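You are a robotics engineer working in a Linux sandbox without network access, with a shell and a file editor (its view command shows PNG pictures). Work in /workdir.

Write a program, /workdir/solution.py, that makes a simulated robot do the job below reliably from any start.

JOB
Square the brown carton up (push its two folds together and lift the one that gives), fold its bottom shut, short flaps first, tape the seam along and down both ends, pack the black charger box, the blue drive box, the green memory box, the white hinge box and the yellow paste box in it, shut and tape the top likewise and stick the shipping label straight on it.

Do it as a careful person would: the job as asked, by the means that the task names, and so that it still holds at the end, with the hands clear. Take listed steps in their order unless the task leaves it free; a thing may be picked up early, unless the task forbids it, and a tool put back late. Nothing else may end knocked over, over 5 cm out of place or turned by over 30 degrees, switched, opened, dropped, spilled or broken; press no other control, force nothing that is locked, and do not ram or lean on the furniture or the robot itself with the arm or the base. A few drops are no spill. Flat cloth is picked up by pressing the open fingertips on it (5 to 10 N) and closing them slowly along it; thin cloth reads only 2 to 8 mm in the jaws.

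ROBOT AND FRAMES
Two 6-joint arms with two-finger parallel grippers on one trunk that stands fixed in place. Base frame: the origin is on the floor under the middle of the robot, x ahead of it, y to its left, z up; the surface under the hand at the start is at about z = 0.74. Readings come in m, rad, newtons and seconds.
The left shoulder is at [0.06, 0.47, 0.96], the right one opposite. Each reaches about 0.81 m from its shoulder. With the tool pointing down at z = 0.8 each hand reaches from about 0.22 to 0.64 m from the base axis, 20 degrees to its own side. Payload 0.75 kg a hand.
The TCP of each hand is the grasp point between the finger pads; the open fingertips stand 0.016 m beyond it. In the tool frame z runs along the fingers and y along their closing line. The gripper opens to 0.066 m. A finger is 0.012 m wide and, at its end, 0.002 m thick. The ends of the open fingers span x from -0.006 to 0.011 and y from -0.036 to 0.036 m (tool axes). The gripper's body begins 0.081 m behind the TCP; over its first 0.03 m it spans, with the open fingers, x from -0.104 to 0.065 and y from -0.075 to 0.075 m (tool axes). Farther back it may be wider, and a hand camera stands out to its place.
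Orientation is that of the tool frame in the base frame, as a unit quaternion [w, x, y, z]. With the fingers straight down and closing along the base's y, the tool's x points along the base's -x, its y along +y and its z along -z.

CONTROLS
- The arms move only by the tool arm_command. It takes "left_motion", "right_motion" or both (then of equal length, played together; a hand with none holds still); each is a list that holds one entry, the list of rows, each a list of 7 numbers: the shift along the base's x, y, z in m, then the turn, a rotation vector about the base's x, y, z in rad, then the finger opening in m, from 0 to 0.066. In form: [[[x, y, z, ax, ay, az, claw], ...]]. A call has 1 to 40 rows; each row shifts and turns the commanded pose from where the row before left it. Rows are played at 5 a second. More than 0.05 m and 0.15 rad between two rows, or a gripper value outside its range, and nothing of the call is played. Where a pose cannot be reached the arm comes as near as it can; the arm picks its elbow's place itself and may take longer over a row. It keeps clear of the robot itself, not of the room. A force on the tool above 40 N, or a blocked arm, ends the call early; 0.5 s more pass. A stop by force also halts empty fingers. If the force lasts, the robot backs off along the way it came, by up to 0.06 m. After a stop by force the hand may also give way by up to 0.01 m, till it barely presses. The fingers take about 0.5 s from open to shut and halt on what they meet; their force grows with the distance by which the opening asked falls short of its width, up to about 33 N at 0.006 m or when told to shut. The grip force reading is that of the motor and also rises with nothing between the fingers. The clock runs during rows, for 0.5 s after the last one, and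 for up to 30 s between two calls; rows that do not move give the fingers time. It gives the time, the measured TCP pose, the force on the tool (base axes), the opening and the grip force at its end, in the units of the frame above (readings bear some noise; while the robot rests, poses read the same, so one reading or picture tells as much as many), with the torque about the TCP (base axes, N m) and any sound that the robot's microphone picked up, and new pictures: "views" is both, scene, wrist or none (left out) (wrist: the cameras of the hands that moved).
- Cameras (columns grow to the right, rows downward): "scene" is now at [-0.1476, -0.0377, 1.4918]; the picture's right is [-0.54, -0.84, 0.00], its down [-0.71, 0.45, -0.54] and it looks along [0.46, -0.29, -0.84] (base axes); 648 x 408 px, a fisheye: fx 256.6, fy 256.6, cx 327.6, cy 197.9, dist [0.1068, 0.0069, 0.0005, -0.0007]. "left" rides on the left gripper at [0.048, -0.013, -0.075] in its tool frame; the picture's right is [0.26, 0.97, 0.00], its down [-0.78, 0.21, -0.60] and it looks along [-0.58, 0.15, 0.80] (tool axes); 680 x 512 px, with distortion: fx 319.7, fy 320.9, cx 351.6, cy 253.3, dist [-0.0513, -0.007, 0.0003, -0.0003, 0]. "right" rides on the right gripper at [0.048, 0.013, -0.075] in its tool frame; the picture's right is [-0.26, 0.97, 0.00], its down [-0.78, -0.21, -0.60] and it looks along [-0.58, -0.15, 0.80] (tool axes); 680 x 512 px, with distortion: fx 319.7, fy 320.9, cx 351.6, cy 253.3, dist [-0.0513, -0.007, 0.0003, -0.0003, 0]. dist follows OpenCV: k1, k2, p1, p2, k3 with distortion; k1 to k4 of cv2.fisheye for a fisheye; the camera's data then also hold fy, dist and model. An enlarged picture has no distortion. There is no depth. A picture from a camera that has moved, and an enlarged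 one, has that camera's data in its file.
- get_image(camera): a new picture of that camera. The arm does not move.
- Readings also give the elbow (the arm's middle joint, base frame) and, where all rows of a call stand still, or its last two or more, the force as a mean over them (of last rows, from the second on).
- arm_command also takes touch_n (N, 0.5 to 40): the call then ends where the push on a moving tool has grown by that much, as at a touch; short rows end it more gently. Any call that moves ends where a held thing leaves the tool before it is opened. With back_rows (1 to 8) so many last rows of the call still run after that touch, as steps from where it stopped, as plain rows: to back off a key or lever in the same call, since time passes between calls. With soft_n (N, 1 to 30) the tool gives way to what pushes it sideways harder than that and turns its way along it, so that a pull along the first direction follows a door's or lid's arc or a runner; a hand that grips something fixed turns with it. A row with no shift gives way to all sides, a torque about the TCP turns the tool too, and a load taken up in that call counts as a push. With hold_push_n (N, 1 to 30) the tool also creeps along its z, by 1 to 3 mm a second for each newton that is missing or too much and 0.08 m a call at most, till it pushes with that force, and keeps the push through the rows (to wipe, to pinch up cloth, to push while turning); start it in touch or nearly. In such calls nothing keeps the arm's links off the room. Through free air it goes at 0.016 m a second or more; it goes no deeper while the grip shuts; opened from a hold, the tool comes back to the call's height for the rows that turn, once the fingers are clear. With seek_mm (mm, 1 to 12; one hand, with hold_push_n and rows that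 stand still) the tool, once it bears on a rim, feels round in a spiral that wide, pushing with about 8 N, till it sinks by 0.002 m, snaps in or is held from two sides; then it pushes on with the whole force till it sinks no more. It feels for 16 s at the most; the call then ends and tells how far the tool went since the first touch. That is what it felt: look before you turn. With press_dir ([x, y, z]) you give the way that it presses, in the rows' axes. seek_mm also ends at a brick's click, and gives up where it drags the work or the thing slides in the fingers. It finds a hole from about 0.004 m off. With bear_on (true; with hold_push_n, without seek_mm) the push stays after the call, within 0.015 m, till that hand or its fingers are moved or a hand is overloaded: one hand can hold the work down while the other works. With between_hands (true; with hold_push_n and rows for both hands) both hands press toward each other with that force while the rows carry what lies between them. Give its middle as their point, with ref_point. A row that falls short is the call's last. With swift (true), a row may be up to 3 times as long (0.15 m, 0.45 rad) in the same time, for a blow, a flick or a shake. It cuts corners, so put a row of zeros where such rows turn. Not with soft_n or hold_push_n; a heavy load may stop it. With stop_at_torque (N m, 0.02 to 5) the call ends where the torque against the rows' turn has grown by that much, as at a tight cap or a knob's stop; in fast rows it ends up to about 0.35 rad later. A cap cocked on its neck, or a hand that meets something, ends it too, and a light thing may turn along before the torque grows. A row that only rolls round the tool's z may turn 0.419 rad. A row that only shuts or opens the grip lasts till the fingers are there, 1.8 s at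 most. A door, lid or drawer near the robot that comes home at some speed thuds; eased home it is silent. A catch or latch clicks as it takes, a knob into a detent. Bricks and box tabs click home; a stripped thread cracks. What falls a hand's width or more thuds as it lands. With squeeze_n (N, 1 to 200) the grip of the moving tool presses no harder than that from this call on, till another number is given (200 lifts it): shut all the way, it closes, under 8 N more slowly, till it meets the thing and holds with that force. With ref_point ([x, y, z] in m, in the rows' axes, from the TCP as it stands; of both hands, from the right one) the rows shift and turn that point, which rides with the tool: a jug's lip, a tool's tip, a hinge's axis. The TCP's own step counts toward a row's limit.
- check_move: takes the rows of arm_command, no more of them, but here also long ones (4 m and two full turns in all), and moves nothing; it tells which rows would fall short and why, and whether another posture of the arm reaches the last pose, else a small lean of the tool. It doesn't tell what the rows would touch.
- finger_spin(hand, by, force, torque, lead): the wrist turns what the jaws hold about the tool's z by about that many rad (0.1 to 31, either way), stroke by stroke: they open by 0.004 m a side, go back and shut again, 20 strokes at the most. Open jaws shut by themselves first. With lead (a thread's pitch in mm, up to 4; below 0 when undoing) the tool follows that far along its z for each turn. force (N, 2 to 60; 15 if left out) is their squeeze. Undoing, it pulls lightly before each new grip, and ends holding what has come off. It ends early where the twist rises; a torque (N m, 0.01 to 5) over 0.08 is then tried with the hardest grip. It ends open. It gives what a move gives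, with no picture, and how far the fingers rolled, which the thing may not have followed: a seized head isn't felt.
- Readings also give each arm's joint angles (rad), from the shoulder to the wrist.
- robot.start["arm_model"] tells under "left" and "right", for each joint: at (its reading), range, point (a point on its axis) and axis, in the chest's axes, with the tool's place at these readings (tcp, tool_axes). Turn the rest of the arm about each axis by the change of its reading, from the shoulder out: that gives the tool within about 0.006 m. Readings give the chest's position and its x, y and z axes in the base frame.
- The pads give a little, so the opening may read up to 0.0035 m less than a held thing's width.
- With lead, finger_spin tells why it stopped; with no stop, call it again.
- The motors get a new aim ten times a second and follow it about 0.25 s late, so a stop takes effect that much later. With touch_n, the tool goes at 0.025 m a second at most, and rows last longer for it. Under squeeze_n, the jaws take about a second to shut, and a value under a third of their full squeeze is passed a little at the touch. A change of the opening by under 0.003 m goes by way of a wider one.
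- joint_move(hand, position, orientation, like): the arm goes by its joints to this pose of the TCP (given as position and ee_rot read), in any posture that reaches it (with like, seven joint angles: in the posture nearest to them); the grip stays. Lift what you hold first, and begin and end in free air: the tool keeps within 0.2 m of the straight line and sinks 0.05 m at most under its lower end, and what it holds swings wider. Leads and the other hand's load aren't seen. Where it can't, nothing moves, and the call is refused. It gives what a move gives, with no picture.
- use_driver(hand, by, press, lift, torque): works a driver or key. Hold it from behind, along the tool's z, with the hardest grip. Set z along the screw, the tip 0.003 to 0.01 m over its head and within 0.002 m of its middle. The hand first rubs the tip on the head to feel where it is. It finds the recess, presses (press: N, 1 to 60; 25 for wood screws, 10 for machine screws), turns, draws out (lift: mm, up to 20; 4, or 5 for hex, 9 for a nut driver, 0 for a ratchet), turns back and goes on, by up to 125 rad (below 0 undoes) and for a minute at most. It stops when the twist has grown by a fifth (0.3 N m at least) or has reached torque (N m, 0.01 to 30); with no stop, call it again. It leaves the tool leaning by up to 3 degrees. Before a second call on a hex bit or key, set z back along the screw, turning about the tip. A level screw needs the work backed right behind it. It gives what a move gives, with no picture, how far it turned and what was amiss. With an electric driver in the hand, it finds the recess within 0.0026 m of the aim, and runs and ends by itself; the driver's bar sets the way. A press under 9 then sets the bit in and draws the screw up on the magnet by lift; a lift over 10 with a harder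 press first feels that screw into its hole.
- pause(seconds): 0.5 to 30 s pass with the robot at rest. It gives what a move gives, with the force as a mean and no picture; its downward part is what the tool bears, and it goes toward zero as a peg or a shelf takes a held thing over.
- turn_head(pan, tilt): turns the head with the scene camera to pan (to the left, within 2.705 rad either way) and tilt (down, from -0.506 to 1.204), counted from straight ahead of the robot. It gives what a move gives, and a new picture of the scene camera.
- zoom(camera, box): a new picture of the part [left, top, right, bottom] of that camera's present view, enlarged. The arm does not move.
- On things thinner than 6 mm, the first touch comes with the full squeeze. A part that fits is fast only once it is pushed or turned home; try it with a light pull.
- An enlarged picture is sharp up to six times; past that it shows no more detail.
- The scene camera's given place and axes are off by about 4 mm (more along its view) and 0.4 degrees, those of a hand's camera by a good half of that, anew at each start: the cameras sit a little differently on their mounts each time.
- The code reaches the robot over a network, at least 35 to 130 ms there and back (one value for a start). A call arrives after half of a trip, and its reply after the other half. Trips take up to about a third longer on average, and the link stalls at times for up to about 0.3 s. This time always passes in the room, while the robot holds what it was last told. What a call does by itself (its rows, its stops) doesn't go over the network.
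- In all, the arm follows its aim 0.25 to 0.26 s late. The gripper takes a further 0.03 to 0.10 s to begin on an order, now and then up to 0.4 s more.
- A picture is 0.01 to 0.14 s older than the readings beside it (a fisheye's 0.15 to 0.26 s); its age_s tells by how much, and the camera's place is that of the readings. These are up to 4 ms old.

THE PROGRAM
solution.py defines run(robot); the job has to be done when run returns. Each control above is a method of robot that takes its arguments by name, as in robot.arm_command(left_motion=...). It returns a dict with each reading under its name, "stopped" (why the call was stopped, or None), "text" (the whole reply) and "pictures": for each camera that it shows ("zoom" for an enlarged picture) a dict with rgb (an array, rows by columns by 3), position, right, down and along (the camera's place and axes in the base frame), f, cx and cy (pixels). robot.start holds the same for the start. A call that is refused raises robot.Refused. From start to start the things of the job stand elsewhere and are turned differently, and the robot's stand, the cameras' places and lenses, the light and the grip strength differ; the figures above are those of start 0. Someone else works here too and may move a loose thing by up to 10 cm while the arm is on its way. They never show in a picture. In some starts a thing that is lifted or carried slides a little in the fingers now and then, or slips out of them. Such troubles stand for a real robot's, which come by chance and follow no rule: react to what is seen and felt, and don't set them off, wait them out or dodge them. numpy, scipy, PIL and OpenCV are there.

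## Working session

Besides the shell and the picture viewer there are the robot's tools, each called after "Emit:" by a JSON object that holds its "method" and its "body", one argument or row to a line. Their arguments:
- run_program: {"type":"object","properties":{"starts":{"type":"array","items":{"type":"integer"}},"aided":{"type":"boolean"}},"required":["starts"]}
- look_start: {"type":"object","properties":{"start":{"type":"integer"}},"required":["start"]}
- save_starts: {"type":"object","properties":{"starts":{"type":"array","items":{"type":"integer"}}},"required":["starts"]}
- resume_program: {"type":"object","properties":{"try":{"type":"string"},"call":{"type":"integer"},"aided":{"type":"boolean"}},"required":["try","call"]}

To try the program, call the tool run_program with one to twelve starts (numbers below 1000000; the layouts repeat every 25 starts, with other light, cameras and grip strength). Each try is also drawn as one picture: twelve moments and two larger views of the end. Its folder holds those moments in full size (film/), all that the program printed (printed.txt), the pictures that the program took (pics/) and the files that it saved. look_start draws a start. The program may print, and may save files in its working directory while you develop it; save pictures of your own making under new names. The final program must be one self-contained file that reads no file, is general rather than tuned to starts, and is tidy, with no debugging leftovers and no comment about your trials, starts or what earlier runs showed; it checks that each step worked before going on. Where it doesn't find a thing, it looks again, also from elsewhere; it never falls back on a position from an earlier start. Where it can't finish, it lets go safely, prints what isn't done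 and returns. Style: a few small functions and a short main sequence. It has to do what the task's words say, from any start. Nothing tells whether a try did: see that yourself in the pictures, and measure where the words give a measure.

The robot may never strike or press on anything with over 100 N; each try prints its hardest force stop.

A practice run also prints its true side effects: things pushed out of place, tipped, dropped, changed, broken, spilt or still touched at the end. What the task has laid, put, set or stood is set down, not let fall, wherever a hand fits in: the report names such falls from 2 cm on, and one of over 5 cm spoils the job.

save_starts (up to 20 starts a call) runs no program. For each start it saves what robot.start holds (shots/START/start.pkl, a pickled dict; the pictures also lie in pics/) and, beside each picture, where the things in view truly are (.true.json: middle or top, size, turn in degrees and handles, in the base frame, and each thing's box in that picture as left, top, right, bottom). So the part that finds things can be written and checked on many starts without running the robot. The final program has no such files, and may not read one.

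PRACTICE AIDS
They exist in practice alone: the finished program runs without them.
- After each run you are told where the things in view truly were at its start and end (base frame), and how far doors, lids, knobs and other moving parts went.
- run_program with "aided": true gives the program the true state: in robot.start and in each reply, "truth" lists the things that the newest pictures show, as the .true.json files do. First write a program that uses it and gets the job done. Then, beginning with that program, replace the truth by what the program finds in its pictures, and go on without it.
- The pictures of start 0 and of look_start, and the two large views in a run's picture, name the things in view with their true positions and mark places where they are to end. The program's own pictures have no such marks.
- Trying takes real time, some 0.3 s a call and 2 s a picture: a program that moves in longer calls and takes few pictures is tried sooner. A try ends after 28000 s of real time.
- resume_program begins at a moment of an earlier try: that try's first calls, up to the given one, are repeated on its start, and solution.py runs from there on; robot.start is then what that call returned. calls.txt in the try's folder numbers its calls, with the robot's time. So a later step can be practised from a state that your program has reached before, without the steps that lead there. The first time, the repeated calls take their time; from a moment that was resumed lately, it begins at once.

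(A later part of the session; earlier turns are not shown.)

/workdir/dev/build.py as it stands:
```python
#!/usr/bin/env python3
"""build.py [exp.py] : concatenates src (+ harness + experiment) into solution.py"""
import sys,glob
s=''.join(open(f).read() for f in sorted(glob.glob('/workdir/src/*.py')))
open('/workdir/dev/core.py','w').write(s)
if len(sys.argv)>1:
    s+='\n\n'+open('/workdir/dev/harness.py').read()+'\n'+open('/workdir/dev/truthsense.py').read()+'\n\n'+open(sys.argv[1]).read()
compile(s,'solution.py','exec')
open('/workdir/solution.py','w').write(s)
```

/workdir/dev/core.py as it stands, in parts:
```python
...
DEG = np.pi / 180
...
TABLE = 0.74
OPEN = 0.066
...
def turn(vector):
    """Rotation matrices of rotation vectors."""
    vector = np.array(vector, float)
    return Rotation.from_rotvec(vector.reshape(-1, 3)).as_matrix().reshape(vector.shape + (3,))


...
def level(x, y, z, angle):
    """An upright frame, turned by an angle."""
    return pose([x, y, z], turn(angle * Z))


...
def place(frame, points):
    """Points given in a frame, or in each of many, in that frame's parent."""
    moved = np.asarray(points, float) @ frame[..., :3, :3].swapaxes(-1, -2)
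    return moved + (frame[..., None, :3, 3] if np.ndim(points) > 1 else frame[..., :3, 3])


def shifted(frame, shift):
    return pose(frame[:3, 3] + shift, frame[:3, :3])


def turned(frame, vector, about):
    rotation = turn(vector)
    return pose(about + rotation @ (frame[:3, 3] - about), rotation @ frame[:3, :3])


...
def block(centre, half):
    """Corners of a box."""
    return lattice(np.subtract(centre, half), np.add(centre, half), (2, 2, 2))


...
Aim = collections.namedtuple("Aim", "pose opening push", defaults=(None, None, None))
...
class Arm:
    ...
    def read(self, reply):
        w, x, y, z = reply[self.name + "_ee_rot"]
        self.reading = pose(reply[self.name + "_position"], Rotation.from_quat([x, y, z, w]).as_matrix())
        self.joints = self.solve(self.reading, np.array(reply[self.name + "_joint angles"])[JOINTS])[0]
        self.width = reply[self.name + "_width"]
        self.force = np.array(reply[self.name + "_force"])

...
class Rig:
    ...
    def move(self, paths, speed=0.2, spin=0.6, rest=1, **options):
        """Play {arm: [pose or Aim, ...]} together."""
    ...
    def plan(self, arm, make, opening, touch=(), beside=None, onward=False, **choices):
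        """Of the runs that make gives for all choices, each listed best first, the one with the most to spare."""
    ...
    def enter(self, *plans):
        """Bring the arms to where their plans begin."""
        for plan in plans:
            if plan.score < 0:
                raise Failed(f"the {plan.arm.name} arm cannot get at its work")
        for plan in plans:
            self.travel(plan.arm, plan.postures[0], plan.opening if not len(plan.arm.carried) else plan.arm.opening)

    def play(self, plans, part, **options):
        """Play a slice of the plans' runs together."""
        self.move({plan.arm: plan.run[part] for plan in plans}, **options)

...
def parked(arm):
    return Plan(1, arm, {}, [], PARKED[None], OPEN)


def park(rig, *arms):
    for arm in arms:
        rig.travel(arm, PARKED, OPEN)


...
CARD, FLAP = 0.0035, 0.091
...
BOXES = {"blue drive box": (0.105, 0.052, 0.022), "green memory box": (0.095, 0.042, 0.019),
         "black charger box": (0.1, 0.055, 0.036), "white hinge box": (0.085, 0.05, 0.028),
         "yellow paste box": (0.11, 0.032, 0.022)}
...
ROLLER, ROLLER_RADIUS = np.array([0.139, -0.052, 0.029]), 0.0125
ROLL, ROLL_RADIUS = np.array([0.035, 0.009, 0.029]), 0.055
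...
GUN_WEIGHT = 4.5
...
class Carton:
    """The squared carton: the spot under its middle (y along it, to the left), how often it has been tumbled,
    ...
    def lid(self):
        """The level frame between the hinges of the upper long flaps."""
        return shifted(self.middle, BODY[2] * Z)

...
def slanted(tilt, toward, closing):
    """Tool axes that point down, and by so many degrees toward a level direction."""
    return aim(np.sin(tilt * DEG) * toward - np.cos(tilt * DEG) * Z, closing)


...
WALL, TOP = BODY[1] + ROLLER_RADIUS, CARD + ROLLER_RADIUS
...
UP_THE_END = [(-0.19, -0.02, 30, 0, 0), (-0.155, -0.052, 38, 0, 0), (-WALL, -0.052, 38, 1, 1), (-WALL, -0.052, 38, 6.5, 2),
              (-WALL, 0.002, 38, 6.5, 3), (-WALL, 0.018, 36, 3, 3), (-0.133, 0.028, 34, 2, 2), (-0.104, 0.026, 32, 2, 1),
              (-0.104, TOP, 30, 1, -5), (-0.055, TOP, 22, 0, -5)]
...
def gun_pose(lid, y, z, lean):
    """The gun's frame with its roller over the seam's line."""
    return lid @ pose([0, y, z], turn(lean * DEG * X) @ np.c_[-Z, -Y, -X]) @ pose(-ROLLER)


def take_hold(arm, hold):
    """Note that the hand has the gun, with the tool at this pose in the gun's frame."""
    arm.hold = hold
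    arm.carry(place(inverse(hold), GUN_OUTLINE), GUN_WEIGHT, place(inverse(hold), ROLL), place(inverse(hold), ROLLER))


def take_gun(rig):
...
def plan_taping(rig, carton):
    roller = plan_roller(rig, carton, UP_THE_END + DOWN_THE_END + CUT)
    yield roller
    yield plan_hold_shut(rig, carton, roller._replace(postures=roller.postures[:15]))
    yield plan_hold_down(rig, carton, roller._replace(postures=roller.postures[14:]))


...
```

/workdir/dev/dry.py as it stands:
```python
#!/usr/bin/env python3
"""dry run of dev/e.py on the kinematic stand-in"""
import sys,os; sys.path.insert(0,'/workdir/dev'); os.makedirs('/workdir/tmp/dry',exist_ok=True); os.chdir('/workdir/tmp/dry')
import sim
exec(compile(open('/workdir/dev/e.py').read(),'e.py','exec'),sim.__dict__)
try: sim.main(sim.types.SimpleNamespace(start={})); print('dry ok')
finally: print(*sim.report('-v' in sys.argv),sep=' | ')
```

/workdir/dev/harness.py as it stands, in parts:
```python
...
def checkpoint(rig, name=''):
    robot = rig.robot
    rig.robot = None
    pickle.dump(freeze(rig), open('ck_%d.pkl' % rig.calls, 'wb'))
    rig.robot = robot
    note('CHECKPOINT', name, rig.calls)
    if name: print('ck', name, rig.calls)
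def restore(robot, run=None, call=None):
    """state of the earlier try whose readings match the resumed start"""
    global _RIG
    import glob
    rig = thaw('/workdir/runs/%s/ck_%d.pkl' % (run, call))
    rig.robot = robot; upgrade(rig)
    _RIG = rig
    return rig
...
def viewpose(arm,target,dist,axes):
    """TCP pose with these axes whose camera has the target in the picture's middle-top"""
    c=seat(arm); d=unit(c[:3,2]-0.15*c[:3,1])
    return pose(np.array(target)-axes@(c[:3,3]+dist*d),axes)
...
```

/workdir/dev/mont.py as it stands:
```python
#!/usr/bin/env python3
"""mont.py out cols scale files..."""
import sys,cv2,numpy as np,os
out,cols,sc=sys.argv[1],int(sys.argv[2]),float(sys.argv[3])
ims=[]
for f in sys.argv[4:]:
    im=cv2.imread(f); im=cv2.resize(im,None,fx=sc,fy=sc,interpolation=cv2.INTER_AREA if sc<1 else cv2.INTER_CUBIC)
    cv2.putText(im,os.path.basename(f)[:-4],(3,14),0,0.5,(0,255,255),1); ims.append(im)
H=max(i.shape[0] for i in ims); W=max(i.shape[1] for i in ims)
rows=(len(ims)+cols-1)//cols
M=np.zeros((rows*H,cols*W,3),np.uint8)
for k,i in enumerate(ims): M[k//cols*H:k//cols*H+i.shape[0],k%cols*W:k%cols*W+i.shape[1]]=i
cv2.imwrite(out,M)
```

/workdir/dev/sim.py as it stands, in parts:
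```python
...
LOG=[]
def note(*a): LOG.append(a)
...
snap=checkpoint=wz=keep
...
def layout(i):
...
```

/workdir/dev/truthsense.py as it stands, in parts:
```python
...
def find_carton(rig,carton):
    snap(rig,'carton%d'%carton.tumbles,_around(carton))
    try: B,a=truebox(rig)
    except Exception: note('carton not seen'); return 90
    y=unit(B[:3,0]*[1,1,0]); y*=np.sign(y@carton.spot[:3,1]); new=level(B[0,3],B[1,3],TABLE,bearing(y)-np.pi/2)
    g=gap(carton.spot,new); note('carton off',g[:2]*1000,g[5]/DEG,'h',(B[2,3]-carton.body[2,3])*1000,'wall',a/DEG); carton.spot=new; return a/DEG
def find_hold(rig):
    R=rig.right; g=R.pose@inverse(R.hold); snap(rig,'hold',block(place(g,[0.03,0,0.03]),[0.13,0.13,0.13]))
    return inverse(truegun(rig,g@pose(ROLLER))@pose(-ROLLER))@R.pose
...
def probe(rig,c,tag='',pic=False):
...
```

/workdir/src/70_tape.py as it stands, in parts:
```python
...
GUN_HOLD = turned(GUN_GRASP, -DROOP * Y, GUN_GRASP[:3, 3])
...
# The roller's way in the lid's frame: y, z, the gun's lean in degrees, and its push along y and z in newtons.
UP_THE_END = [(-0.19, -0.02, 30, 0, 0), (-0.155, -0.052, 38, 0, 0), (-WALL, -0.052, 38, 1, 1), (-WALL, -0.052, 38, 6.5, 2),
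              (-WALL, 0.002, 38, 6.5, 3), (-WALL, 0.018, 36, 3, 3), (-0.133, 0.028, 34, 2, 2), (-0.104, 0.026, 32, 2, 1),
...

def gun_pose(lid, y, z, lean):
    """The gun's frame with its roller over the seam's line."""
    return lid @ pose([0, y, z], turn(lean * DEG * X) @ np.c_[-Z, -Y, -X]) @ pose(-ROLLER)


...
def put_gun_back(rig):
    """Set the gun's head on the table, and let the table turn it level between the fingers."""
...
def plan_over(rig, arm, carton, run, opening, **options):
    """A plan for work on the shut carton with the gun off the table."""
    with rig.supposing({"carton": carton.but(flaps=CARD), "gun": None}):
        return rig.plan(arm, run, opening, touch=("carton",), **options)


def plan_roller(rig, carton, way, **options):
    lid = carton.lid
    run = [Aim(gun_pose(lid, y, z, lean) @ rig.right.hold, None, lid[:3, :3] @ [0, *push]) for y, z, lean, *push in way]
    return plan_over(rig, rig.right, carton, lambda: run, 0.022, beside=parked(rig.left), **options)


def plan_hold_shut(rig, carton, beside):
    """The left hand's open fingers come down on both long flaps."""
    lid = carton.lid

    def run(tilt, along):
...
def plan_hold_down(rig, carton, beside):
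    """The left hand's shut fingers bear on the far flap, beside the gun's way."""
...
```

View /workdir/tmp/a.png

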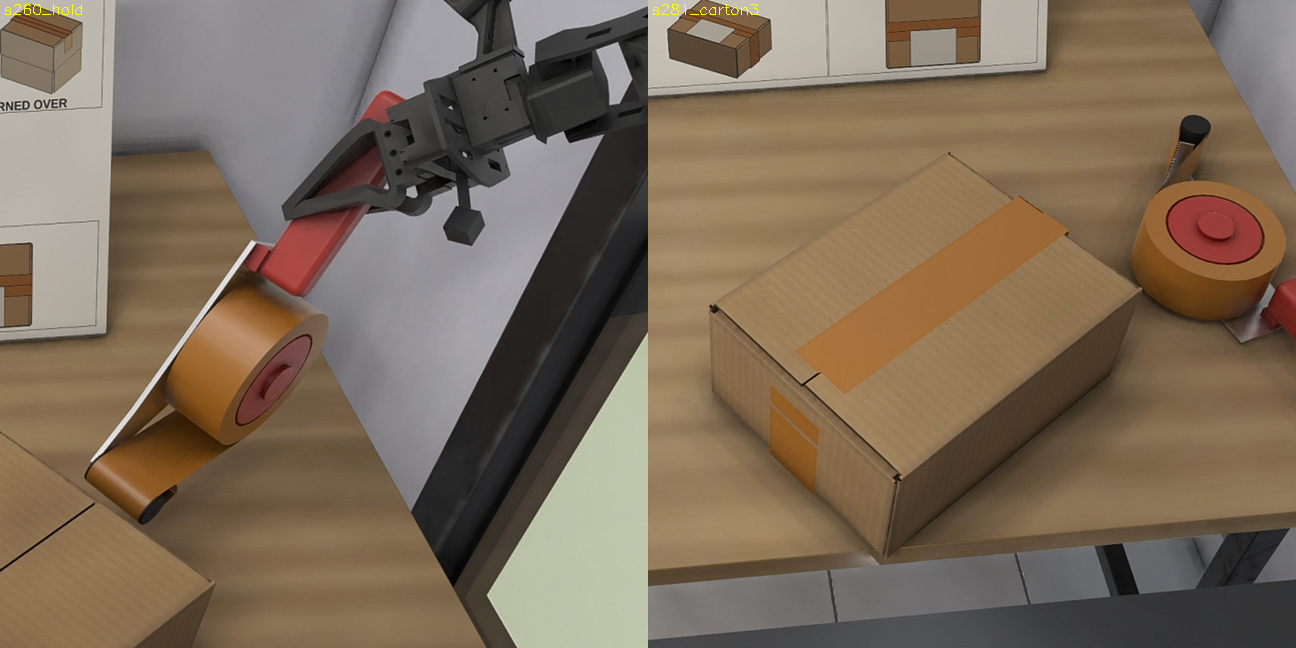

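```bash
cd /workdir; cat > dev/e.py <<'E'
def roller_to(rig,c,y,z,lean,py=0,pz=0,speed=0.04,rest=1):
    R=rig.right; rig.heard=''
    rig.move({R:[Aim(gun_pose(c.lid,y,z,lean)@R.hold,None,c.lid[:3,:3]@[0,py,pz])]},speed=speed,rest=rest)
    return rig.heard
def main(robot):
    rig=restore(robot,'059_start19',250); L,R=rig.arms; c=rig.world['carton']
    take_gun(rig)
    first, shut, _ = plan_taping(rig, c)
    rig.enter(first, shut)
    rig.play([shut], np.s_[1:4], speed=0.05, rest=2)
    c.flaps = CARD
    find_carton(rig, c); take_hold(R, find_hold(rig)); checkpoint(rig,'ready')
    roller_to(rig,c,-.16,.04,30,speed=.1); roller_to(rig,c,-.1,.04,30,speed=.1)
    for lean,dy,dz in ((30,0,1),(30,1,0),(0,0,1),(0,1,0),(-25,1,0),(-25,0,1)):
        roller_to(rig,c,-.1,.04,lean,speed=.1); roller_to(rig,c,-.1,TOP,lean); h=roller_to(rig,c,-.1,TOP,lean,0,-5); h+=roller_to(rig,c,-.09,TOP,lean,0,-5)
        probe(rig,c,'pressed'); out=[h]
        roller_to(rig,c,-.09,TOP+.004,lean)
        for k in range(1,11):
            h=roller_to(rig,c,-.09+dy*.007*k,TOP+.004+dz*.007*k,lean); out.append(h[6:])
            if k==3: probe(rig,c,'span',True)
            if 'snap' in h: break
        probe(rig,c,'end',lean==30); note('EXP',lean,dy,dz,out)
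        if 'snap' not in h: note('EXP more',roller_to(rig,c,-.13,.11,lean,speed=.1))
E
python3 dev/build.py dev/e.py && python3 dev/dry.py | cut -c1-600
```

```text
dry ok
```

Emit:
{"method": "resume_program", "body": {
  "try": "059_start19",
  "call": 250,
  "aided": true
}}

```text
start 19: the program ran to its end; ended at 866 s after 126 calls; force stops 0; side effects: sp carton back top is still touched; sp carton front top is still touched; sp gun is still touched; picture: runs/060_start19/film.png
truly, at the start (base frame, m): brown carton middle [0.46, -0.025, 0.742], turned -90.0 degrees; black charger box middle [0.313, 0.214, 0.758], turned -87.0 degrees; brown carton inside top [0.415, -0.025, 0.833], turned -90.0 degrees; blue drive box middle [0.425, 0.274, 0.751], turned 50.0 degrees; green memory box middle [0.642, 0.118, 0.749], turned -72.0 degrees; white hinge box middle [0.668, -0.095, 0.754], turned 164.0 degrees; yellow paste box middle [0.648, -0.287, 0.751], turned -82.0 degrees; shipping label middle [0.558, 0.25, 0.815], turned -90.0 degrees; brown carton back bottom flap middle [0.364, -0.205, 0.752], turned to 0.0 degrees (shut 90.0, open 0.0); label feeder middle [0.581, 0.25, 0.777], turned -90.0 degrees; brown carton back wall middle [0.46, -0.205, 0.752], turned to 178.0 degrees (shut 90.0, open 0.0); brown carton front bottom flap middle [0.364, -0.025, 0.742], turned to 0.0 degrees (shut 90.0, open 0.0); brown carton left bottom flap middle [0.368, 0.005, 0.749], turned to 0.0 degrees (shut 90.0, open 0.0); lithium cell middle [0.396, 0.393, 0.755], turned 90.0 degrees; lithium cell middle [0.434, 0.393, 0.755], turned -90.0 degrees; brown carton left wall middle [0.46, 0.005, 0.749], turned to 2.0 degrees (shut 90.0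, open 0.0)
truly, at the end (base frame, m): brown carton middle [0.481, -0.136, 0.792], turned -56.0 degrees; shipping label middle [0.558, 0.25, 0.815], turned -90.0 degrees; brown carton left top flap middle [0.363, -0.126, 0.839], turned to 90.0 degrees (shut 90.0, open 0.0); brown carton left wall middle [0.337, -0.088, 0.792], turned to 89.4 degrees (shut 90.0, open 0.0); brown carton back top flap middle [0.369, -0.216, 0.843], turned to 90.3 degrees (shut 90.0, open 0.0); brown carton front top flap middle [0.444, -0.162, 0.843], turned to 90.3 degrees (shut 90.0, open 0.0); red tape gun middle [0.472, -0.288, 1.1], turned -57.0 degrees; brown carton back wall middle [0.331, -0.241, 0.792], turned to 90.6 degrees (shut 90.0, open 0.0); brown carton right top flap middle [0.449, -0.252, 0.839], turned to 90.0 degrees (shut 90.0, open 0.0); brown carton right wall middle [0.475, -0.289, 0.792], turned to 89.4 degrees (shut 90.0, open 0.0)
truly, parts that move: brown carton back bottom flap turns from 90 (shut) to 0 (open) degrees: 0 at the start, 0 to 90 on the way, 90 at the end; brown carton back wall turns from 90 (shut) to 0 (open) degrees: 178 at the start, 90.6 to 178 on the way, 90.6 at the end; brown carton front bottom flap turns from 90 (shut) to 0 (open) degrees: 0 at the start, 0 to 90.1 on the way, 90 at the end; brown carton left bottom flap turns from 90 (shut) to 0 (open) degrees: 0 at the start, 0 to 89.8 on the way, 89.8 at the end; brown carton left wall turns from 90 (shut) to 0 (open) degrees: 2 at the start, 2 to 89.4 on the way, 89.4 at the end; brown carton right top flap turns from 90 (shut) to 0 (open) degrees: 0 at the start, 0 to 139.5 on the way, 90 at the end; brown carton right wall turns from 90 (shut) to 0 (open) degrees: 88.4 at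 the start, 88.4 to 89.4 on the way, 89.4 at the end; brown carton back top flap turns from 90 (shut) to 0 (open) degrees: 0.9 at the start, 0.8 to 90.3 on the way, 90.3 at the end
ck ready 260
```

```bash
cd /workdir; grep -E "EXP|PROBE" runs/060_start19/log.txt | cut -c1-230; dev/mont.py tmp/a.png 4 0.55 runs/060_start19/s*_{span,end}.png
```

```text
[267] PROBE pressed want [-90.  16.] true [ -3. -90.  18.] rot [31.  0.  1.] slip [ 0.  0. -2.] F [-4.  4.  0.] w21.5 
[272] PROBE span want [-90.  41.] true [ -2. -87.  44.] rot [31.  0.  1.] slip [ 0.  0. -2.] F [-0.  0.  8.] w21.5 
[280] PROBE end want [-90.  90.] true [ -2. -89.  94.] rot [30.  0.  0.] slip [ 0.  0. -2.] F [ 1. -1.  7.] w21.5 
[280] EXP 30 0 1 ['heard: rip', '', '', '', '', '', '', '', '', '', '']
[281] EXP more heard: snap
[286] PROBE pressed want [-90.  16.] true [ -3. -90.  17.] rot [30.  0.  1.] slip [ 0.  0. -2.] F [-4.  4.  1.] w21.5 
[291] PROBE span want [-69.  20.] true [ -5. -69.  21.] rot [30.  0.  1.] slip [ 0.  0. -2.] F [-5.  4.  2.] w21.5 
[299] PROBE end want [-20.  20.] true [ -4. -20.  22.] rot [30.  0.  1.] slip [ 0.  0. -2.] F [-5.  3.  4.] w21.5 
[299] EXP 30 1 0 ['heard: rip', '', '', '', '', '', '', '', '', '', '']
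[300] EXP more heard: snap
[305] PROBE pressed want [-90.  16.] true [ -1. -92.  17.] rot [ 0.  0. -2.] slip [ 0.  0. -2.] F [-5.  2.  0.] w21.5 
[310] PROBE span want [-90.  41.] true [ -1. -88.  43.] rot [1. 0. 0.] slip [ 0.  0. -2.] F [1. 1. 7.] w21.5 
[318] PROBE end want [-90.  90.] true [ -2. -88.  90.] rot [1. 0. 1.] slip [ 0.  0. -2.] F [ 5. -2.  7.] w21.5 
[318] EXP 0 0 1 ['heard: rip', '', '', '', '', '', '', '', '', '', '']
[319] EXP more heard: snap
[324] PROBE pressed want [-90.  16.] true [ -0. -91.  17.] rot [ 0.  0. -2.] slip [ 0.  0. -2.] F [-5.  3. -2.] w21.5 
[329] PROBE span want [-69.  20.] true [ -2. -68.  22.] rot [0. 0. 3.] slip [ 0.  0. -2.] F [-5.  2.  2.] w21.5 
[337] PROBE end want [-20.  20.] true [ -7. -20.  20.] rot [1. 1. 2.] slip [ 0.  0. -2.] F [-2.  1.  4.] w21.5 
[337] EXP 0 1 0 ['heard: rip', '', '', '', '', '', '', '', '', '', '']
[338] EXP more heard: snap
[343] PROBE pressed want [-90.  16.] true [ -5. -90.  15.] rot [-24.   1.   1.] slip [ 0.  0. -2.] F [4. 2. 3.] w21.5 heard: rip
[348] PROBE span want [-69.  20.] true [ -3. -68.  19.] rot [-25.   0.  -0.] slip [ 0.  0. -2.] F [4. 2. 6.] w21.5 
[356] PROBE end want [-20.  20.] true [ -2. -18.  19.] rot [-24.   0.  -1.] slip [ 0.  0. -2.] F [4. 2. 6.] w21.5 
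[356] EXP -25 1 0 ['heard: rip', '', '', '', '', '', '', '', '', '', '']
[357] EXP more heard: snap
[362] PROBE pressed want [-90.  16.] true [ -5. -90.  15.] rot [-24.   1.   1.] slip [ 0.  0. -2.] F [3. 1. 2.] w21.5 
[367] PROBE span want [-90.  41.] true [ -2. -87.  41.] rot [-24.   0.  -1.] slip [ 0.  0. -2.] F [-1. -0.  8.] w21.5 
[375] PROBE end want [-90.  90.] true [ -3. -88.  92.] rot [-24.   0.  -1.] slip [ 0.  0. -2.] F [5. 1. 8.] w21.5 
[375] EXP -25 0 1 ['', '', '', '', '', '', '', '', '', '', '']
[376] EXP more 
```

View /workdir/tmp/a.png

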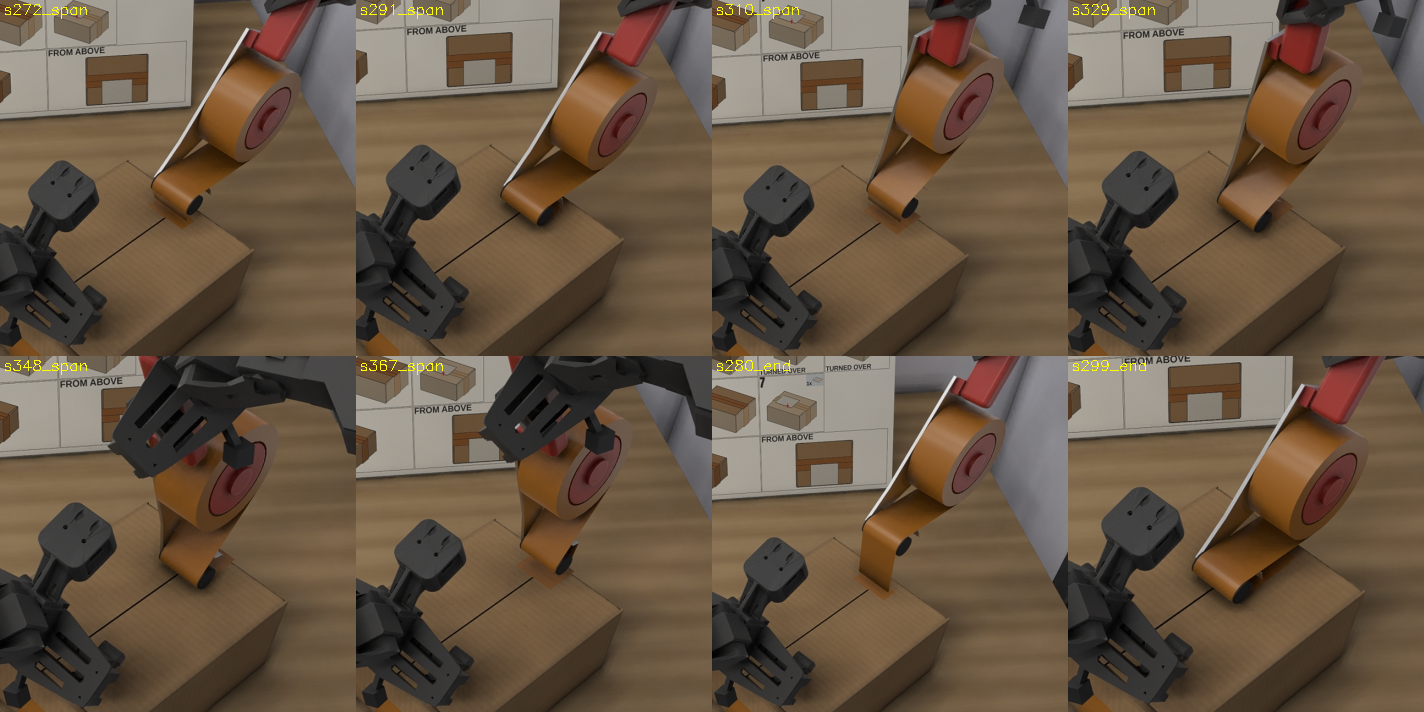

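```bash
cd /workdir; cat > dev/e.py <<'E'
def roller_to(rig,c,y,z,lean,py=0,pz=0,speed=0.04,rest=1):
    R=rig.right; rig.heard=''
    rig.move({R:[Aim(gun_pose(c.lid,y,z,lean)@R.hold,None,c.lid[:3,:3]@[0,py,pz])]},speed=speed,rest=rest)
    return rig.heard.replace('heard: ','')
def main(robot):
    rig=restore(robot,'060_start19',260); L,R=rig.arms; c=rig.world['carton']
    go=lambda *a,**k: roller_to(rig,c,*a,**k)
    go(*UP_THE_END[0],speed=.08); go(*UP_THE_END[1],speed=.08); go(*UP_THE_END[2]); probe(rig,c,'w'); go(*UP_THE_END[3]); probe(rig,c,'w')
    for z in (-.04,-.028,-.016,-.006,.002):
        note('EXP',z,go(-WALL,z,38,6.5,3,speed=.035)); probe(rig,c,'w')
    for u in UP_THE_END[5:9]:
        note('EXP',u,go(*u,speed=.035)); probe(rig,c,'w',u is UP_THE_END[8])
    go(-.13,.13,20,speed=.1)
    for d in (.02,.03,.04,.055):
        go(-.1,.04,20,speed=.1); go(-.1,TOP,20); out=[go(-.1,TOP,20,0,-6),go(-.09,TOP,20,0,-6),go(-.09,TOP+.008,20),go(-.09+d,TOP+.008,20),go(-.09+d,TOP,20,0,-6),go(-.085+d,TOP,20,0,-6)]
        out+=[go(-.11,.13,20,speed=.1)]; note('EXP gap',d,out)
        if d in (.03,.055): snap(rig,'gap',block(c.lid[:3,3],[.1,.1,.03]))
    for f in (1,2,3,4):
        go(-.1,.04,20,speed=.1); go(-.1,TOP+.002,20); out=[go(-.1,TOP,20,0,-f,rest=3),go(-.085,TOP,20,0,-f)]; probe(rig,c,'f')
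        out+=[go(-.11,.13,20,speed=.1)]; note('EXP force',f,out)
E
python3 dev/build.py dev/e.py && python3 dev/dry.py | cut -c1-600
```

```text
dry ok
```

Emit:
{"method": "resume_program", "body": {
  "try": "060_start19",
  "call": 260,
  "aided": true
}}

```text
start 19: the program ran to its end; ended at 853 s after 87 calls; force stops 0; side effects: sp carton back top is still touched; sp carton front top is still touched; sp gun is still touched; picture: runs/061_start19/film.png
truly, at the start (base frame, m): brown carton middle [0.46, -0.025, 0.742], turned -90.0 degrees; black charger box middle [0.313, 0.214, 0.758], turned -87.0 degrees; brown carton inside top [0.415, -0.025, 0.833], turned -90.0 degrees; blue drive box middle [0.425, 0.274, 0.751], turned 50.0 degrees; green memory box middle [0.642, 0.118, 0.749], turned -72.0 degrees; white hinge box middle [0.668, -0.095, 0.754], turned 164.0 degrees; yellow paste box middle [0.648, -0.287, 0.751], turned -82.0 degrees; shipping label middle [0.558, 0.25, 0.815], turned -90.0 degrees; brown carton back bottom flap middle [0.364, -0.205, 0.752], turned to 0.0 degrees (shut 90.0, open 0.0); label feeder middle [0.581, 0.25, 0.777], turned -90.0 degrees; brown carton back wall middle [0.46, -0.205, 0.752], turned to 178.0 degrees (shut 90.0, open 0.0); brown carton front bottom flap middle [0.364, -0.025, 0.742], turned to 0.0 degrees (shut 90.0, open 0.0); brown carton left bottom flap middle [0.368, 0.005, 0.749], turned to 0.0 degrees (shut 90.0, open 0.0); lithium cell middle [0.396, 0.393, 0.755], turned 90.0 degrees; lithium cell middle [0.434, 0.393, 0.755], turned -90.0 degrees; brown carton left wall middle [0.46, 0.005, 0.749], turned to 2.0 degrees (shut 90.0, open 0.0)
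truly, at the end (base frame, m): brown carton middle [0.482, -0.136, 0.792], turned -56.0 degrees; shipping label middle [0.558, 0.25, 0.815], turned -90.0 degrees; brown carton left top flap middle [0.363, -0.126, 0.839], turned to 90.0 degrees (shut 90.0, open 0.0); brown carton left wall middle [0.337, -0.088, 0.792], turned to 89.5 degrees (shut 90.0, open 0.0); brown carton back top flap middle [0.369, -0.216, 0.843], turned to 90.3 degrees (shut 90.0, open 0.0); brown carton front top flap middle [0.444, -0.162, 0.843], turned to 90.3 degrees (shut 90.0, open 0.0); red tape gun middle [0.523, -0.359, 1.085], turned 129.0 degrees; brown carton back wall middle [0.331, -0.241, 0.792], turned to 90.5 degrees (shut 90.0, open 0.0); brown carton right top flap middle [0.449, -0.252, 0.839], turned to 90.0 degrees (shut 90.0, open 0.0); brown carton right wall middle [0.475, -0.289, 0.792], turned to 89.5 degrees (shut 90.0, open 0.0)
truly, parts that move: brown carton back bottom flap turns from 90 (shut) to 0 (open) degrees: 0 at the start, 0 to 0 on the way, 0 at the end; brown carton back wall turns from 90 (shut) to 0 (open) degrees: 178 at the start, 90.5 to 178 on the way, 90.5 at the end; brown carton front bottom flap turns from 90 (shut) to 0 (open) degrees: 0 at the start, 0 to 0 on the way, 0 at the end; brown carton left bottom flap turns from 90 (shut) to 0 (open) degrees: 0 at the start, 0 to 89.8 on the way, 89.8 at the end; brown carton left wall turns from 90 (shut) to 0 (open) degrees: 2 at the start, 2 to 89.5 on the way, 89.5 at the end; brown carton back top flap turns from 90 (shut) to 0 (open) degrees: 49.6 at the start, 49.6 to 90.3 on the way, 90.3 at the end; brown carton right top flap turns from 90 (shut) to 0 (open) degrees: 87.8 at the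 start, 87.8 to 90 on the way, 90 at the end; brown carton right wall turns from 90 (shut) to 0 (open) degrees: 89.4 at the start, 89.4 to 89.5 on the way, 89.5 at the end
```

```bash
cd /workdir; grep -E "EXP|PROBE" runs/061_start19/log.txt | cut -c1-200; dev/mont.py tmp/a.png 3 0.6 runs/061_start19/s*_{w,gap}.png
```

```text
[264] PROBE w want [-136.  -52.] true [  -1. -135.  -50.] rot [38.  0.  0.] slip [-0.  0. -2.] F [-3.  6.  5.] w21.6 
[266] PROBE w want [-136.  -52.] true [  -3. -136.  -56.] rot [35.  0.  1.] slip [-0.  0. -2.] F [-1.  7.  5.] w21.8 heard: rip
[267] EXP -0.04 
[268] PROBE w want [-136.  -40.] true [  -0. -135.  -46.] rot [34.  1.  2.] slip [-0.  0. -2.] F [0. 5. 8.] w22.2 
[269] EXP -0.028 snap, rip
[270] PROBE w want [-136.  -28.] true [  -0. -136.  -34.] rot [34.  1.  2.] slip [-0.  0. -2.] F [1. 4. 7.] w22.0 heard: snap, rip
[271] EXP -0.016 
[272] PROBE w want [-136.  -16.] true [   0. -136.  -23.] rot [34.  1.  2.] slip [-0.  0. -2.] F [1. 4. 7.] w22.0 
[273] EXP -0.006 rip
[274] PROBE w want [-136.   -6.] true [  -0. -136.  -13.] rot [34.  1.  2.] slip [-0.  0. -2.] F [1. 5. 8.] w22.0 heard: rip
[275] EXP 0.002 
[276] PROBE w want [-136.    2.] true [  -0. -136.   -2.] rot [34.  1.  2.] slip [-0.  0. -2.] F [-0.  4.  7.] w22.0 
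[277] EXP (np.float64(-0.136), 0.018, 36, 3, 3) 
[278] PROBE w want [-136.   18.] true [   2. -129.   17.] rot [33. -0.  3.] slip [-0.  0. -2.] F [-3.  3.  6.] w22.0 
[279] EXP (-0.133, 0.028, 34, 2, 2) 
[280] PROBE w want [-133.   28.] true [  -1. -132.   25.] rot [31.  0.  1.] slip [-0.  0. -2.] F [-6.  5.  4.] w22.0 
[281] EXP (-0.104, 0.026, 32, 2, 1) 
[282] PROBE w want [-104.   26.] true [  -1. -107.   19.] rot [28.  0.  2.] slip [-0.  0. -2.] F [-6.  5.  5.] w22.1 
[283] EXP (-0.104, 0.016, 30, 1, -5) 
[284] PROBE w want [-104.   16.] true [  -4. -102.   16.] rot [30.  1.  2.] slip [-0.  0. -2.] F [-4.  4. -1.] w21.5 
[294] EXP gap 0.02 ['rip', '', '', '', 'rip', '', 'snap']
[303] EXP gap 0.03 ['rip', '', '', '', 'rip', '', 'snap']
[313] EXP gap 0.04 ['rip', '', '', '', 'rip', '', 'snap']
[322] EXP gap 0.055 ['rip', '', '', '', 'snap, rip', '', 'snap']
[328] PROBE f want [-85.  16.] true [ -3. -83.  16.] rot [21.  1.  0.] slip [-0.  0. -2.] F [-4.  4.  2.] w21.5 heard: rip
[329] EXP force 1 ['', 'rip', 'snap']
[334] PROBE f want [-85.  16.] true [ -8. -82.  16.] rot [21.  1.  1.] slip [ 1. -0. -2.] F [-5.  4.  2.] w21.5 heard: rip
[335] EXP force 2 ['', 'rip', 'snap']
[340] PROBE f want [-85.  16.] true [ -8. -85.  17.] rot [21.  1.  1.] slip [ 1. -0. -2.] F [-4.  4.  1.] w21.5 heard: rip
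[341] EXP force 3 ['', 'rip', 'snap']
[346] PROBE f want [-85.  16.] true [ -5. -83.  18.] rot [21.  1.  0.] slip [ 1. -0. -2.] F [-4.  5.  1.] w21.5 
[347] EXP force 4 ['rip', '', 'snap']
```

View /workdir/tmp/a.png

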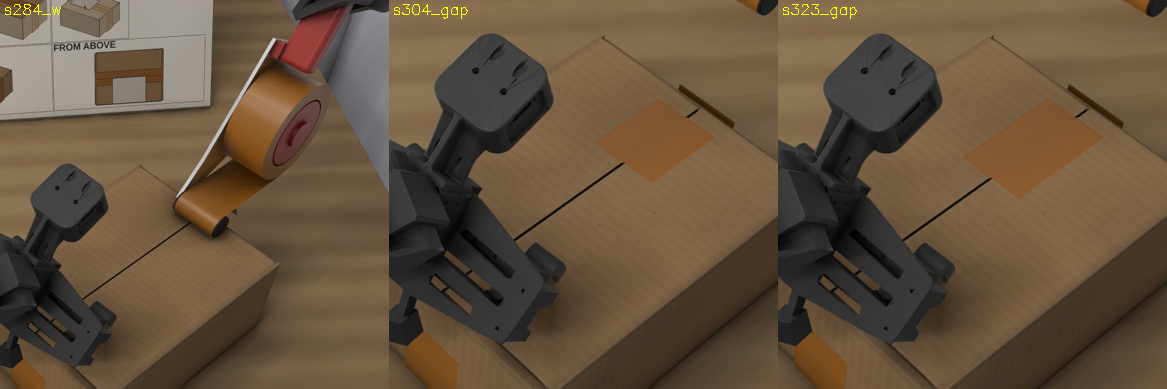

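```bash
cd /workdir
cat tmp/t5.py; python3 - <<'E'
import re
s=open('/workdir/src/70_tape.py').read()
a=s.index('UP_THE_END = '); b=s.index('def gun_pose')
s=s[:a]+'''UP_THE_END = [(-0.19, -0.02, 30, 0, 0), (-0.155, -0.038, 38, 0, 0), (-WALL, -0.038, 38, 1, 0), (-WALL, -0.038, 38, 6, 0),
              (-WALL, 0.002, 38, 6, 2), (-WALL, 0.018, 36, 3, 2), (-0.133, 0.028, 34, 1, 1), (-0.104, 0.026, 32, 1, 0),
              (-0.104, TOP, 30, 1, -8), (-0.055, TOP, 22, 1, -8)]
DOWN_THE_END = [(0.0, TOP, 5, 1, -8), (0.06, TOP, -22, 1, -8), (0.112, TOP, -45, 1, -7), (0.124, TOP, -50, 1, -4),
                (0.14, 0.012, -58, 1, 0), (0.142, -0.008, -64, 0, 0), (WALL, -0.008, -64, -6, 0), (WALL, -0.044, -64, -6, -1)]
CUT = [(0.143, -0.044, -60, 0, 0), (0.147, -0.058, -46, 0, -1), (0.17, -0.055, -28, 1, 0), (0.185, 0.04, -28, 0, 0)]
# How far the gun turns between the pads per N m that pries them.
PRYING = 3 * DEG


'''+s[b:]
s=s.replace('''def plan_roller(rig, carton, way, **options):
    lid = carton.lid
    run = [Aim(gun_pose(lid, y, z, lean) @ rig.right.hold, None, lid[:3, :3] @ [0, *push]) for y, z, lean, *push in way]
    return plan_over(rig, rig.right, carton, lambda: run, 0.022, beside=parked(rig.left), **options)
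''','''def plan_roller(rig, carton, way, **options):
    def aim_for(y, z, lean, *push):
        gun, push = gun_pose(carton.lid, y, z, lean), carton.lid[:3, :3] @ [0, *push]
        tool = gun @ rig.right.hold
        roller, roll = place(gun, [ROLLER, ROLL]) - tool[:3, 3]
        prying = (np.cross(roller, push) + np.cross(roll, GUN_WEIGHT * Z)) @ gun[:3, 2]
        return Aim(turned(tool, PRYING * prying * gun[:3, 2], tool[:3, 3]), None, push)

    return plan_over(rig, rig.right, carton, lambda: [aim_for(*stop) for stop in way], 0.022, beside=parked(rig.left), **options)
''')
open('/workdir/src/70_tape.py','w').write(s)
E
cat > tmp/t6.py <<'E'
import sys; sys.path.insert(0,'/workdir/dev')
import sim
from sim import *
rig=layout(19)
for k in BOXES: rig.world.pop(k,None)
take_hold(rig.right,GUN_HOLD)
base=list(sim.DOWN_THE_END)
for lean in (-57,-64,-72,-80):
    sim.DOWN_THE_END[5:]=[(y,z,lean,a,b) for y,z,_,a,b in base[5:]]
    for tum in (1,3):
        out=[]
        for sp in ((.40,-.2,32),(.43,-.2,32),(.4,-.18,45),(.37,-.22,35),(.38,-.15,35),(.45,-.25,25),(.35,-.25,40)):
            c=Carton(level(sp[0],sp[1],TABLE,sp[2]*DEG),tum); rig.world['carton']=c; LOG.clear()
            ps=list(plan_taping(rig,c)); out.append('/'.join('%.2f'%p.score for p in ps)+' '+LOG[0][5])
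        print(lean,tum,*out,sep=' | ')
E
python3 tmp/t6.py
```

```text
import sys; sys.path.insert(0,'/workdir/dev')
from sim import *
rig=layout(19)
for n in BOXES: rig.world.pop(n)
for x,y,a in [(.355,-.245,0),(.36,-.24,20),(.37,-.22,35),(.40,-.2,32),(.43,-.2,32),(.43,-.15,32),(.38,-.15,35),(.43,-.2,20),(.43,-.1,32),(.4,-.18,45)]:
    c=Carton(level(x,y,TABLE,a*DEG),3); rig.world['carton']=c; LOG.clear(); t=time.time()
    P=list(plan_closing(rig,c)); print(x,y,a,*['%.1f %s|'%(l[3],l[5] if l[3]<.3 else '') for l in LOG if l[0]=='plan'],'%.1fs'%(time.time()-t))
-57 | 1 | 0.65/0.95/0.72 reach@68% | 0.57/0.91/0.69 reach@68% | 0.96/0.95/0.75 reach@0% | 0.37/0.91/0.74 link/wall@5% | -1.19/0.95/0.75 reach@68% | -1.44/0.12/-0.11 link/wall@5% | -0.33/0.83/0.74 link/wall@5%
-57 | 3 | 0.91/0.95/0.71 link/wall@5% | 0.91/0.95/0.68 link/wall@5% | 0.96/0.95/0.77 end/table@87% | 0.37/0.95/0.74 link/wall@5% | 0.04/0.91/0.77 reach@79% | -1.44/0.77/0.01 link/wall@5% | -0.33/0.90/0.74 link/wall@5%
-64 | 1 | 0.42/0.95/0.72 reach@70% | 0.38/0.91/0.69 reach@70% | 0.96/0.95/0.75 reach@0% | 0.37/0.91/0.74 link/wall@5% | -1.48/0.95/0.75 reach@70% | -1.44/0.12/-0.28 link/wall@5% | -0.33/0.83/0.74 link/wall@5%
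-64 | 3 | 0.74/0.95/0.71 q2@76% | 0.72/0.95/0.68 q2@76% | 0.82/0.95/0.77 body/trunk@76% | 0.37/0.95/0.74 link/wall@5% | -0.65/0.91/0.77 reach@71% | -1.44/0.77/0.01 link/wall@5% | -0.33/0.90/0.74 link/wall@5%
-72 | 1 | -0.14/0.95/0.72 reach@69% | -0.15/0.91/0.69 reach@69% | 0.96/0.95/0.75 reach@0% | 0.37/0.91/0.74 link/wall@5% | -2.09/0.95/0.75 reach@69% | -1.44/0.12/-0.32 link/wall@5% | -0.33/0.83/0.74 link/wall@5%
-72 | 3 | -0.44/0.95/0.71 body/trunk@75% | -0.28/0.95/0.68 body/trunk@75% | -0.44/0.95/0.77 body/trunk@75% | -0.44/0.95/0.74 body/trunk@75% | -1.63/0.91/0.77 reach@70% | -1.44/0.77/0.01 link/wall@5% | -0.44/0.90/0.74 body/trunk@75%
-80 | 1 | -0.60/0.95/0.72 reach@70% | -0.58/0.91/0.69 reach@70% | 0.96/0.95/0.75 reach@0% | 0.37/0.91/0.74 link/wall@5% | -2.56/0.95/0.75 reach@70% | -1.44/0.12/-0.30 link/wall@5% | -0.33/0.83/0.74 link/wall@5%
-80 | 3 | -1.66/0.95/0.71 body/trunk@76% | -1.09/0.95/0.68 q2@76% | -1.76/0.95/0.77 body/trunk@76% | -1.76/0.95/0.74 body/trunk@76% | -2.49/0.91/0.77 reach@71% | -1.44/0.77/0.01 link/wall@5% | -1.76/0.90/0.74 body/trunk@76%
```

```bash
cd /workdir; sed -i 's/(0.14, 0.012, -58, 1, 0), (0.142, -0.008, -64, 0, 0), (WALL, -0.008, -64, -6, 0), (WALL, -0.044, -64, -6, -1)\]/(0.14, 0.012, -56, 1, 0), (0.142, -0.008, -60, 0, 0), (WALL, -0.008, -60, -6, 0), (WALL, -0.044, -60, -6, -1)]/; s/CUT = \[(0.143, -0.044, -60, 0, 0)/CUT = [(0.143, -0.044, -57, 0, 0)/' src/70_tape.py
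cat > dev/e.py <<'E'
def main(robot):
    rig=restore(robot,'060_start19',260); L,R=rig.arms; carton=c=rig.world['carton']
    first = plan_roller(rig, carton, UP_THE_END, onward=True)
    rig.play([first], np.s_[:2], speed=0.08)
    for sl in (np.s_[2:4],np.s_[4:5],np.s_[5:9],np.s_[9:]):
        rig.play([first], sl, speed=0.035); probe(rig, carton, "up")
    rig.move({L:[Aim(push=0*Z),shifted(L.goal,.055*Z)]},speed=.1)
    second = plan_roller(rig, carton, DOWN_THE_END + CUT, onward=True)
    down = plan_hold_down(rig, carton, second)
    rig.enter(down)
    rig.play([down], np.s_[1:3], speed=0.05)
    rig.play([second], np.s_[:3], speed=0.045, spin=0.4)
    probe(rig, carton, "top"); checkpoint(rig,'top')
    for sl in (np.s_[3:4],np.s_[4:6],np.s_[6:7],np.s_[7:8],np.s_[8:9],np.s_[9:10],np.s_[10:11],np.s_[11:]):
        rig.play([second], sl, speed=0.03); probe(rig, carton, "wall2",sl.start in (6,7,9))
    rig.play([down], np.s_[3:], speed=0.1)
    put_gun_back(rig); park(rig,L,R); find_carton(rig,c); checkpoint(rig,'taped')
    p=place(c.lid,[0,-.12,-.04]); ax=c.lid[:3,:3]@slanted(25,Y,X)
    pl=rig.plan(R,lambda s:[viewpose(R,p,.25,ax@turn(s*np.pi*Z))],OPEN,s=(0,1))
    if pl.score>0: rig.enter(pl); snap(rig,'rightwall',arm=R)
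E
python3 dev/build.py dev/e.py && python3 dev/dry.py | cut -c1-600
```

```text
dry ok
```

Emit:
{"method": "resume_program", "body": {
  "try": "060_start19",
  "call": 260,
  "aided": true
}}

```text
start 19: the program ran to its end; ended at 846 s after 42 calls; force stops 0; side effects: none; picture: runs/062_start19/film.png
truly, at the start (base frame, m): brown carton middle [0.46, -0.025, 0.742], turned -90.0 degrees; black charger box middle [0.313, 0.214, 0.758], turned -87.0 degrees; brown carton inside top [0.415, -0.025, 0.833], turned -90.0 degrees; blue drive box middle [0.425, 0.274, 0.751], turned 50.0 degrees; green memory box middle [0.642, 0.118, 0.749], turned -72.0 degrees; white hinge box middle [0.668, -0.095, 0.754], turned 164.0 degrees; yellow paste box middle [0.648, -0.287, 0.751], turned -82.0 degrees; shipping label middle [0.558, 0.25, 0.815], turned -90.0 degrees; brown carton back bottom flap middle [0.364, -0.205, 0.752], turned to 0.0 degrees (shut 90.0, open 0.0); label feeder middle [0.581, 0.25, 0.777], turned -90.0 degrees; brown carton back wall middle [0.46, -0.205, 0.752], turned to 178.0 degrees (shut 90.0, open 0.0); brown carton front bottom flap middle [0.364, -0.025, 0.742], turned to 0.0 degrees (shut 90.0, open 0.0); brown carton left bottom flap middle [0.368, 0.005, 0.749], turned to 0.0 degrees (shut 90.0, open 0.0); lithium cell middle [0.396, 0.393, 0.755], turned 90.0 degrees; lithium cell middle [0.434, 0.393, 0.755], turned -90.0 degrees; brown carton left wall middle [0.46, 0.005, 0.749], turned to 2.0 degrees (shut 90.0, open 0.0)
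truly, at the end (base frame, m): brown carton middle [0.481, -0.136, 0.792], turned -55.0 degrees; shipping label middle [0.558, 0.25, 0.815], turned -90.0 degrees; brown carton right top flap middle [0.449, -0.252, 0.839], turned to 90.0 degrees (shut 90.0, open 0.0); brown carton front top flap middle [0.444, -0.162, 0.843], turned to 90.2 degrees (shut 90.0, open 0.0); brown carton right wall middle [0.475, -0.289, 0.792], turned to 89.4 degrees (shut 90.0, open 0.0); brown carton back top flap middle [0.369, -0.215, 0.843], turned to 90.0 degrees (shut 90.0, open 0.0); brown carton left top flap middle [0.363, -0.126, 0.839], turned to 90.0 degrees (shut 90.0, open 0.0); brown carton back wall middle [0.331, -0.241, 0.792], turned to 90.6 degrees (shut 90.0, open 0.0); red tape gun middle [0.46, -0.464, 0.769], turned 18.0 degrees; brown carton left bottom flap middle [0.363, -0.126, 0.745], turned to 89.7 degrees (shut 90.0, open 0.0); brown carton left wall middle [0.337, -0.088, 0.792], turned to 89.4 degrees (shut 90.0, open 0.0); lithium cell middle [0.396, 0.477, 0.755], turned -90.0 degrees; lithium cell middle [0.434, 0.477, 0.755], turned -90.0 degrees; lithium cell middle [0.396, 0.393, 0.755], turned 90.0 degrees; lithium cell middle [0.472, 0.477, 0.755], turned 90.0 degrees; lithium cell middle [0.434, 0.393, 0.755], turned -90.0 degrees
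truly, parts that move: brown carton back bottom flap turns from 90 (shut) to 0 (open) degrees: 0 at the start, 0 to 0 on the way, 0 at the end; brown carton back wall turns from 90 (shut) to 0 (open) degrees: 178 at the start, 90.6 to 178 on the way, 90.6 at the end; brown carton front bottom flap turns from 90 (shut) to 0 (open) degrees: 0 at the start, 0 to 0 on the way, 0 at the end; brown carton left bottom flap turns from 90 (shut) to 0 (open) degrees: 0 at the start, 0 to 89.8 on the way, 89.7 at the end; brown carton left wall turns from 90 (shut) to 0 (open) degrees: 2 at the start, 2 to 89.4 on the way, 89.4 at the end; brown carton left top flap turns from 90 (shut) to 0 (open) degrees: 90 at the start, 90 to 90 on the way, 90 at the end; brown carton back top flap turns from 90 (shut) to 0 (open) degrees: 90.3 at the start, 90 to 90.3 on the way, 90 at the end; brown carton front top flap turns from 90 (shut) to 0 (open) degrees: 90.3 at the start, 90.2 to 90.3 on the way, 90.2 at the end
ck top 275
ck taped 300
```

```bash
cd /workdir; grep -E "EXP|PROBE|snap$" runs/062_start19/log.txt | cut -c1-200; dev/mont.py tmp/a.png 3 0.7 runs/062_start19/s*.png
```

```text
[263] PROBE up want [-128.  -28.] true [  -2. -135.  -38.] rot [37.  0.  1.] slip [-0.  0. -2.] F [3. 2. 3.] w22.1 heard: rip
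[265] PROBE up want [-126.   14.] true [  -2. -135.   -1.] rot [36. -0.  3.] slip [-0.  0. -2.] F [0. 5. 7.] w23.0 heard: rip
[267] PROBE up want [-111.   10.] true [  -4. -102.   18.] rot [30.  1.  2.] slip [-0.  0. -2.] F [-3.  5. -3.] w21.8 heard: rip
[269] PROBE up want [-61.  12.] true [ -5. -52.  17.] rot [22.  1.  2.] slip [-0.  0. -2.] F [-3.  3. -3.] w21.8 heard: rip, rip
[275] PROBE top want [118.  12.] true [ -7. 114.  15.] rot [-44.   1.  -0.] slip [-0.  0. -2.] F [4. 5. 1.] w21.7 , ripheard: rip, rip, rip, rip
[277] PROBE wall2 want [126.  14.] true [-12. 132.   9.] rot [-48.   2.   0.] slip [-0.  0. -2.] F [4. 5. 6.] w21.7 
[279] PROBE wall2 want [138.  -4.] true [-10. 139.  -5.] rot [-60.   2.  -1.] slip [-0.  0. -2.] F [7. 8. 5.] w21.7 
[281] PROBE wall2 want [127.   4.] true [-18. 140. -12.] rot [-57.   2.  -8.] slip [-0.  0. -2.] F [ -4. -11.   6.] w23.0 heard: rip
[283] PROBE wall2 want [128. -34.] true [-17. 141. -50.] rot [-56.   2. -10.] slip [-0.  0. -2.] F [ 0. -5.  2.] w23.2 
[285] PROBE wall2 want [139. -40.] true [-16. 152. -55.] rot [-51.   2. -10.] slip [-0.  0. -2.] F [-6. -9.  6.] w22.7 
[287] PROBE wall2 want [144. -56.] true [-20. 162. -68.] rot [-41.   3.  -8.] slip [-0.  0. -2.] F [-5. -6.  5.] w22.6 
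[289] PROBE wall2 want [169. -55.] true [-22. 193. -59.] rot [-22.   4.  -7.] slip [-0.  0. -2.] F [-5. -6.  4.] w22.3 
[291] PROBE wall2 want [181.  41.] true [-20. 202.  36.] rot [-23.   5.  -8.] slip [-0.  0. -2.] F [5. 5. 7.] w22.3 
[293] t813  R p[ 0.38  -0.381  1.268] e[0 3 2] r0.6 F[ 0  0 -2] w21.9 [ 0.6 -0.1  1.1 -0.5  1.8  1.5]  heard: snap
```

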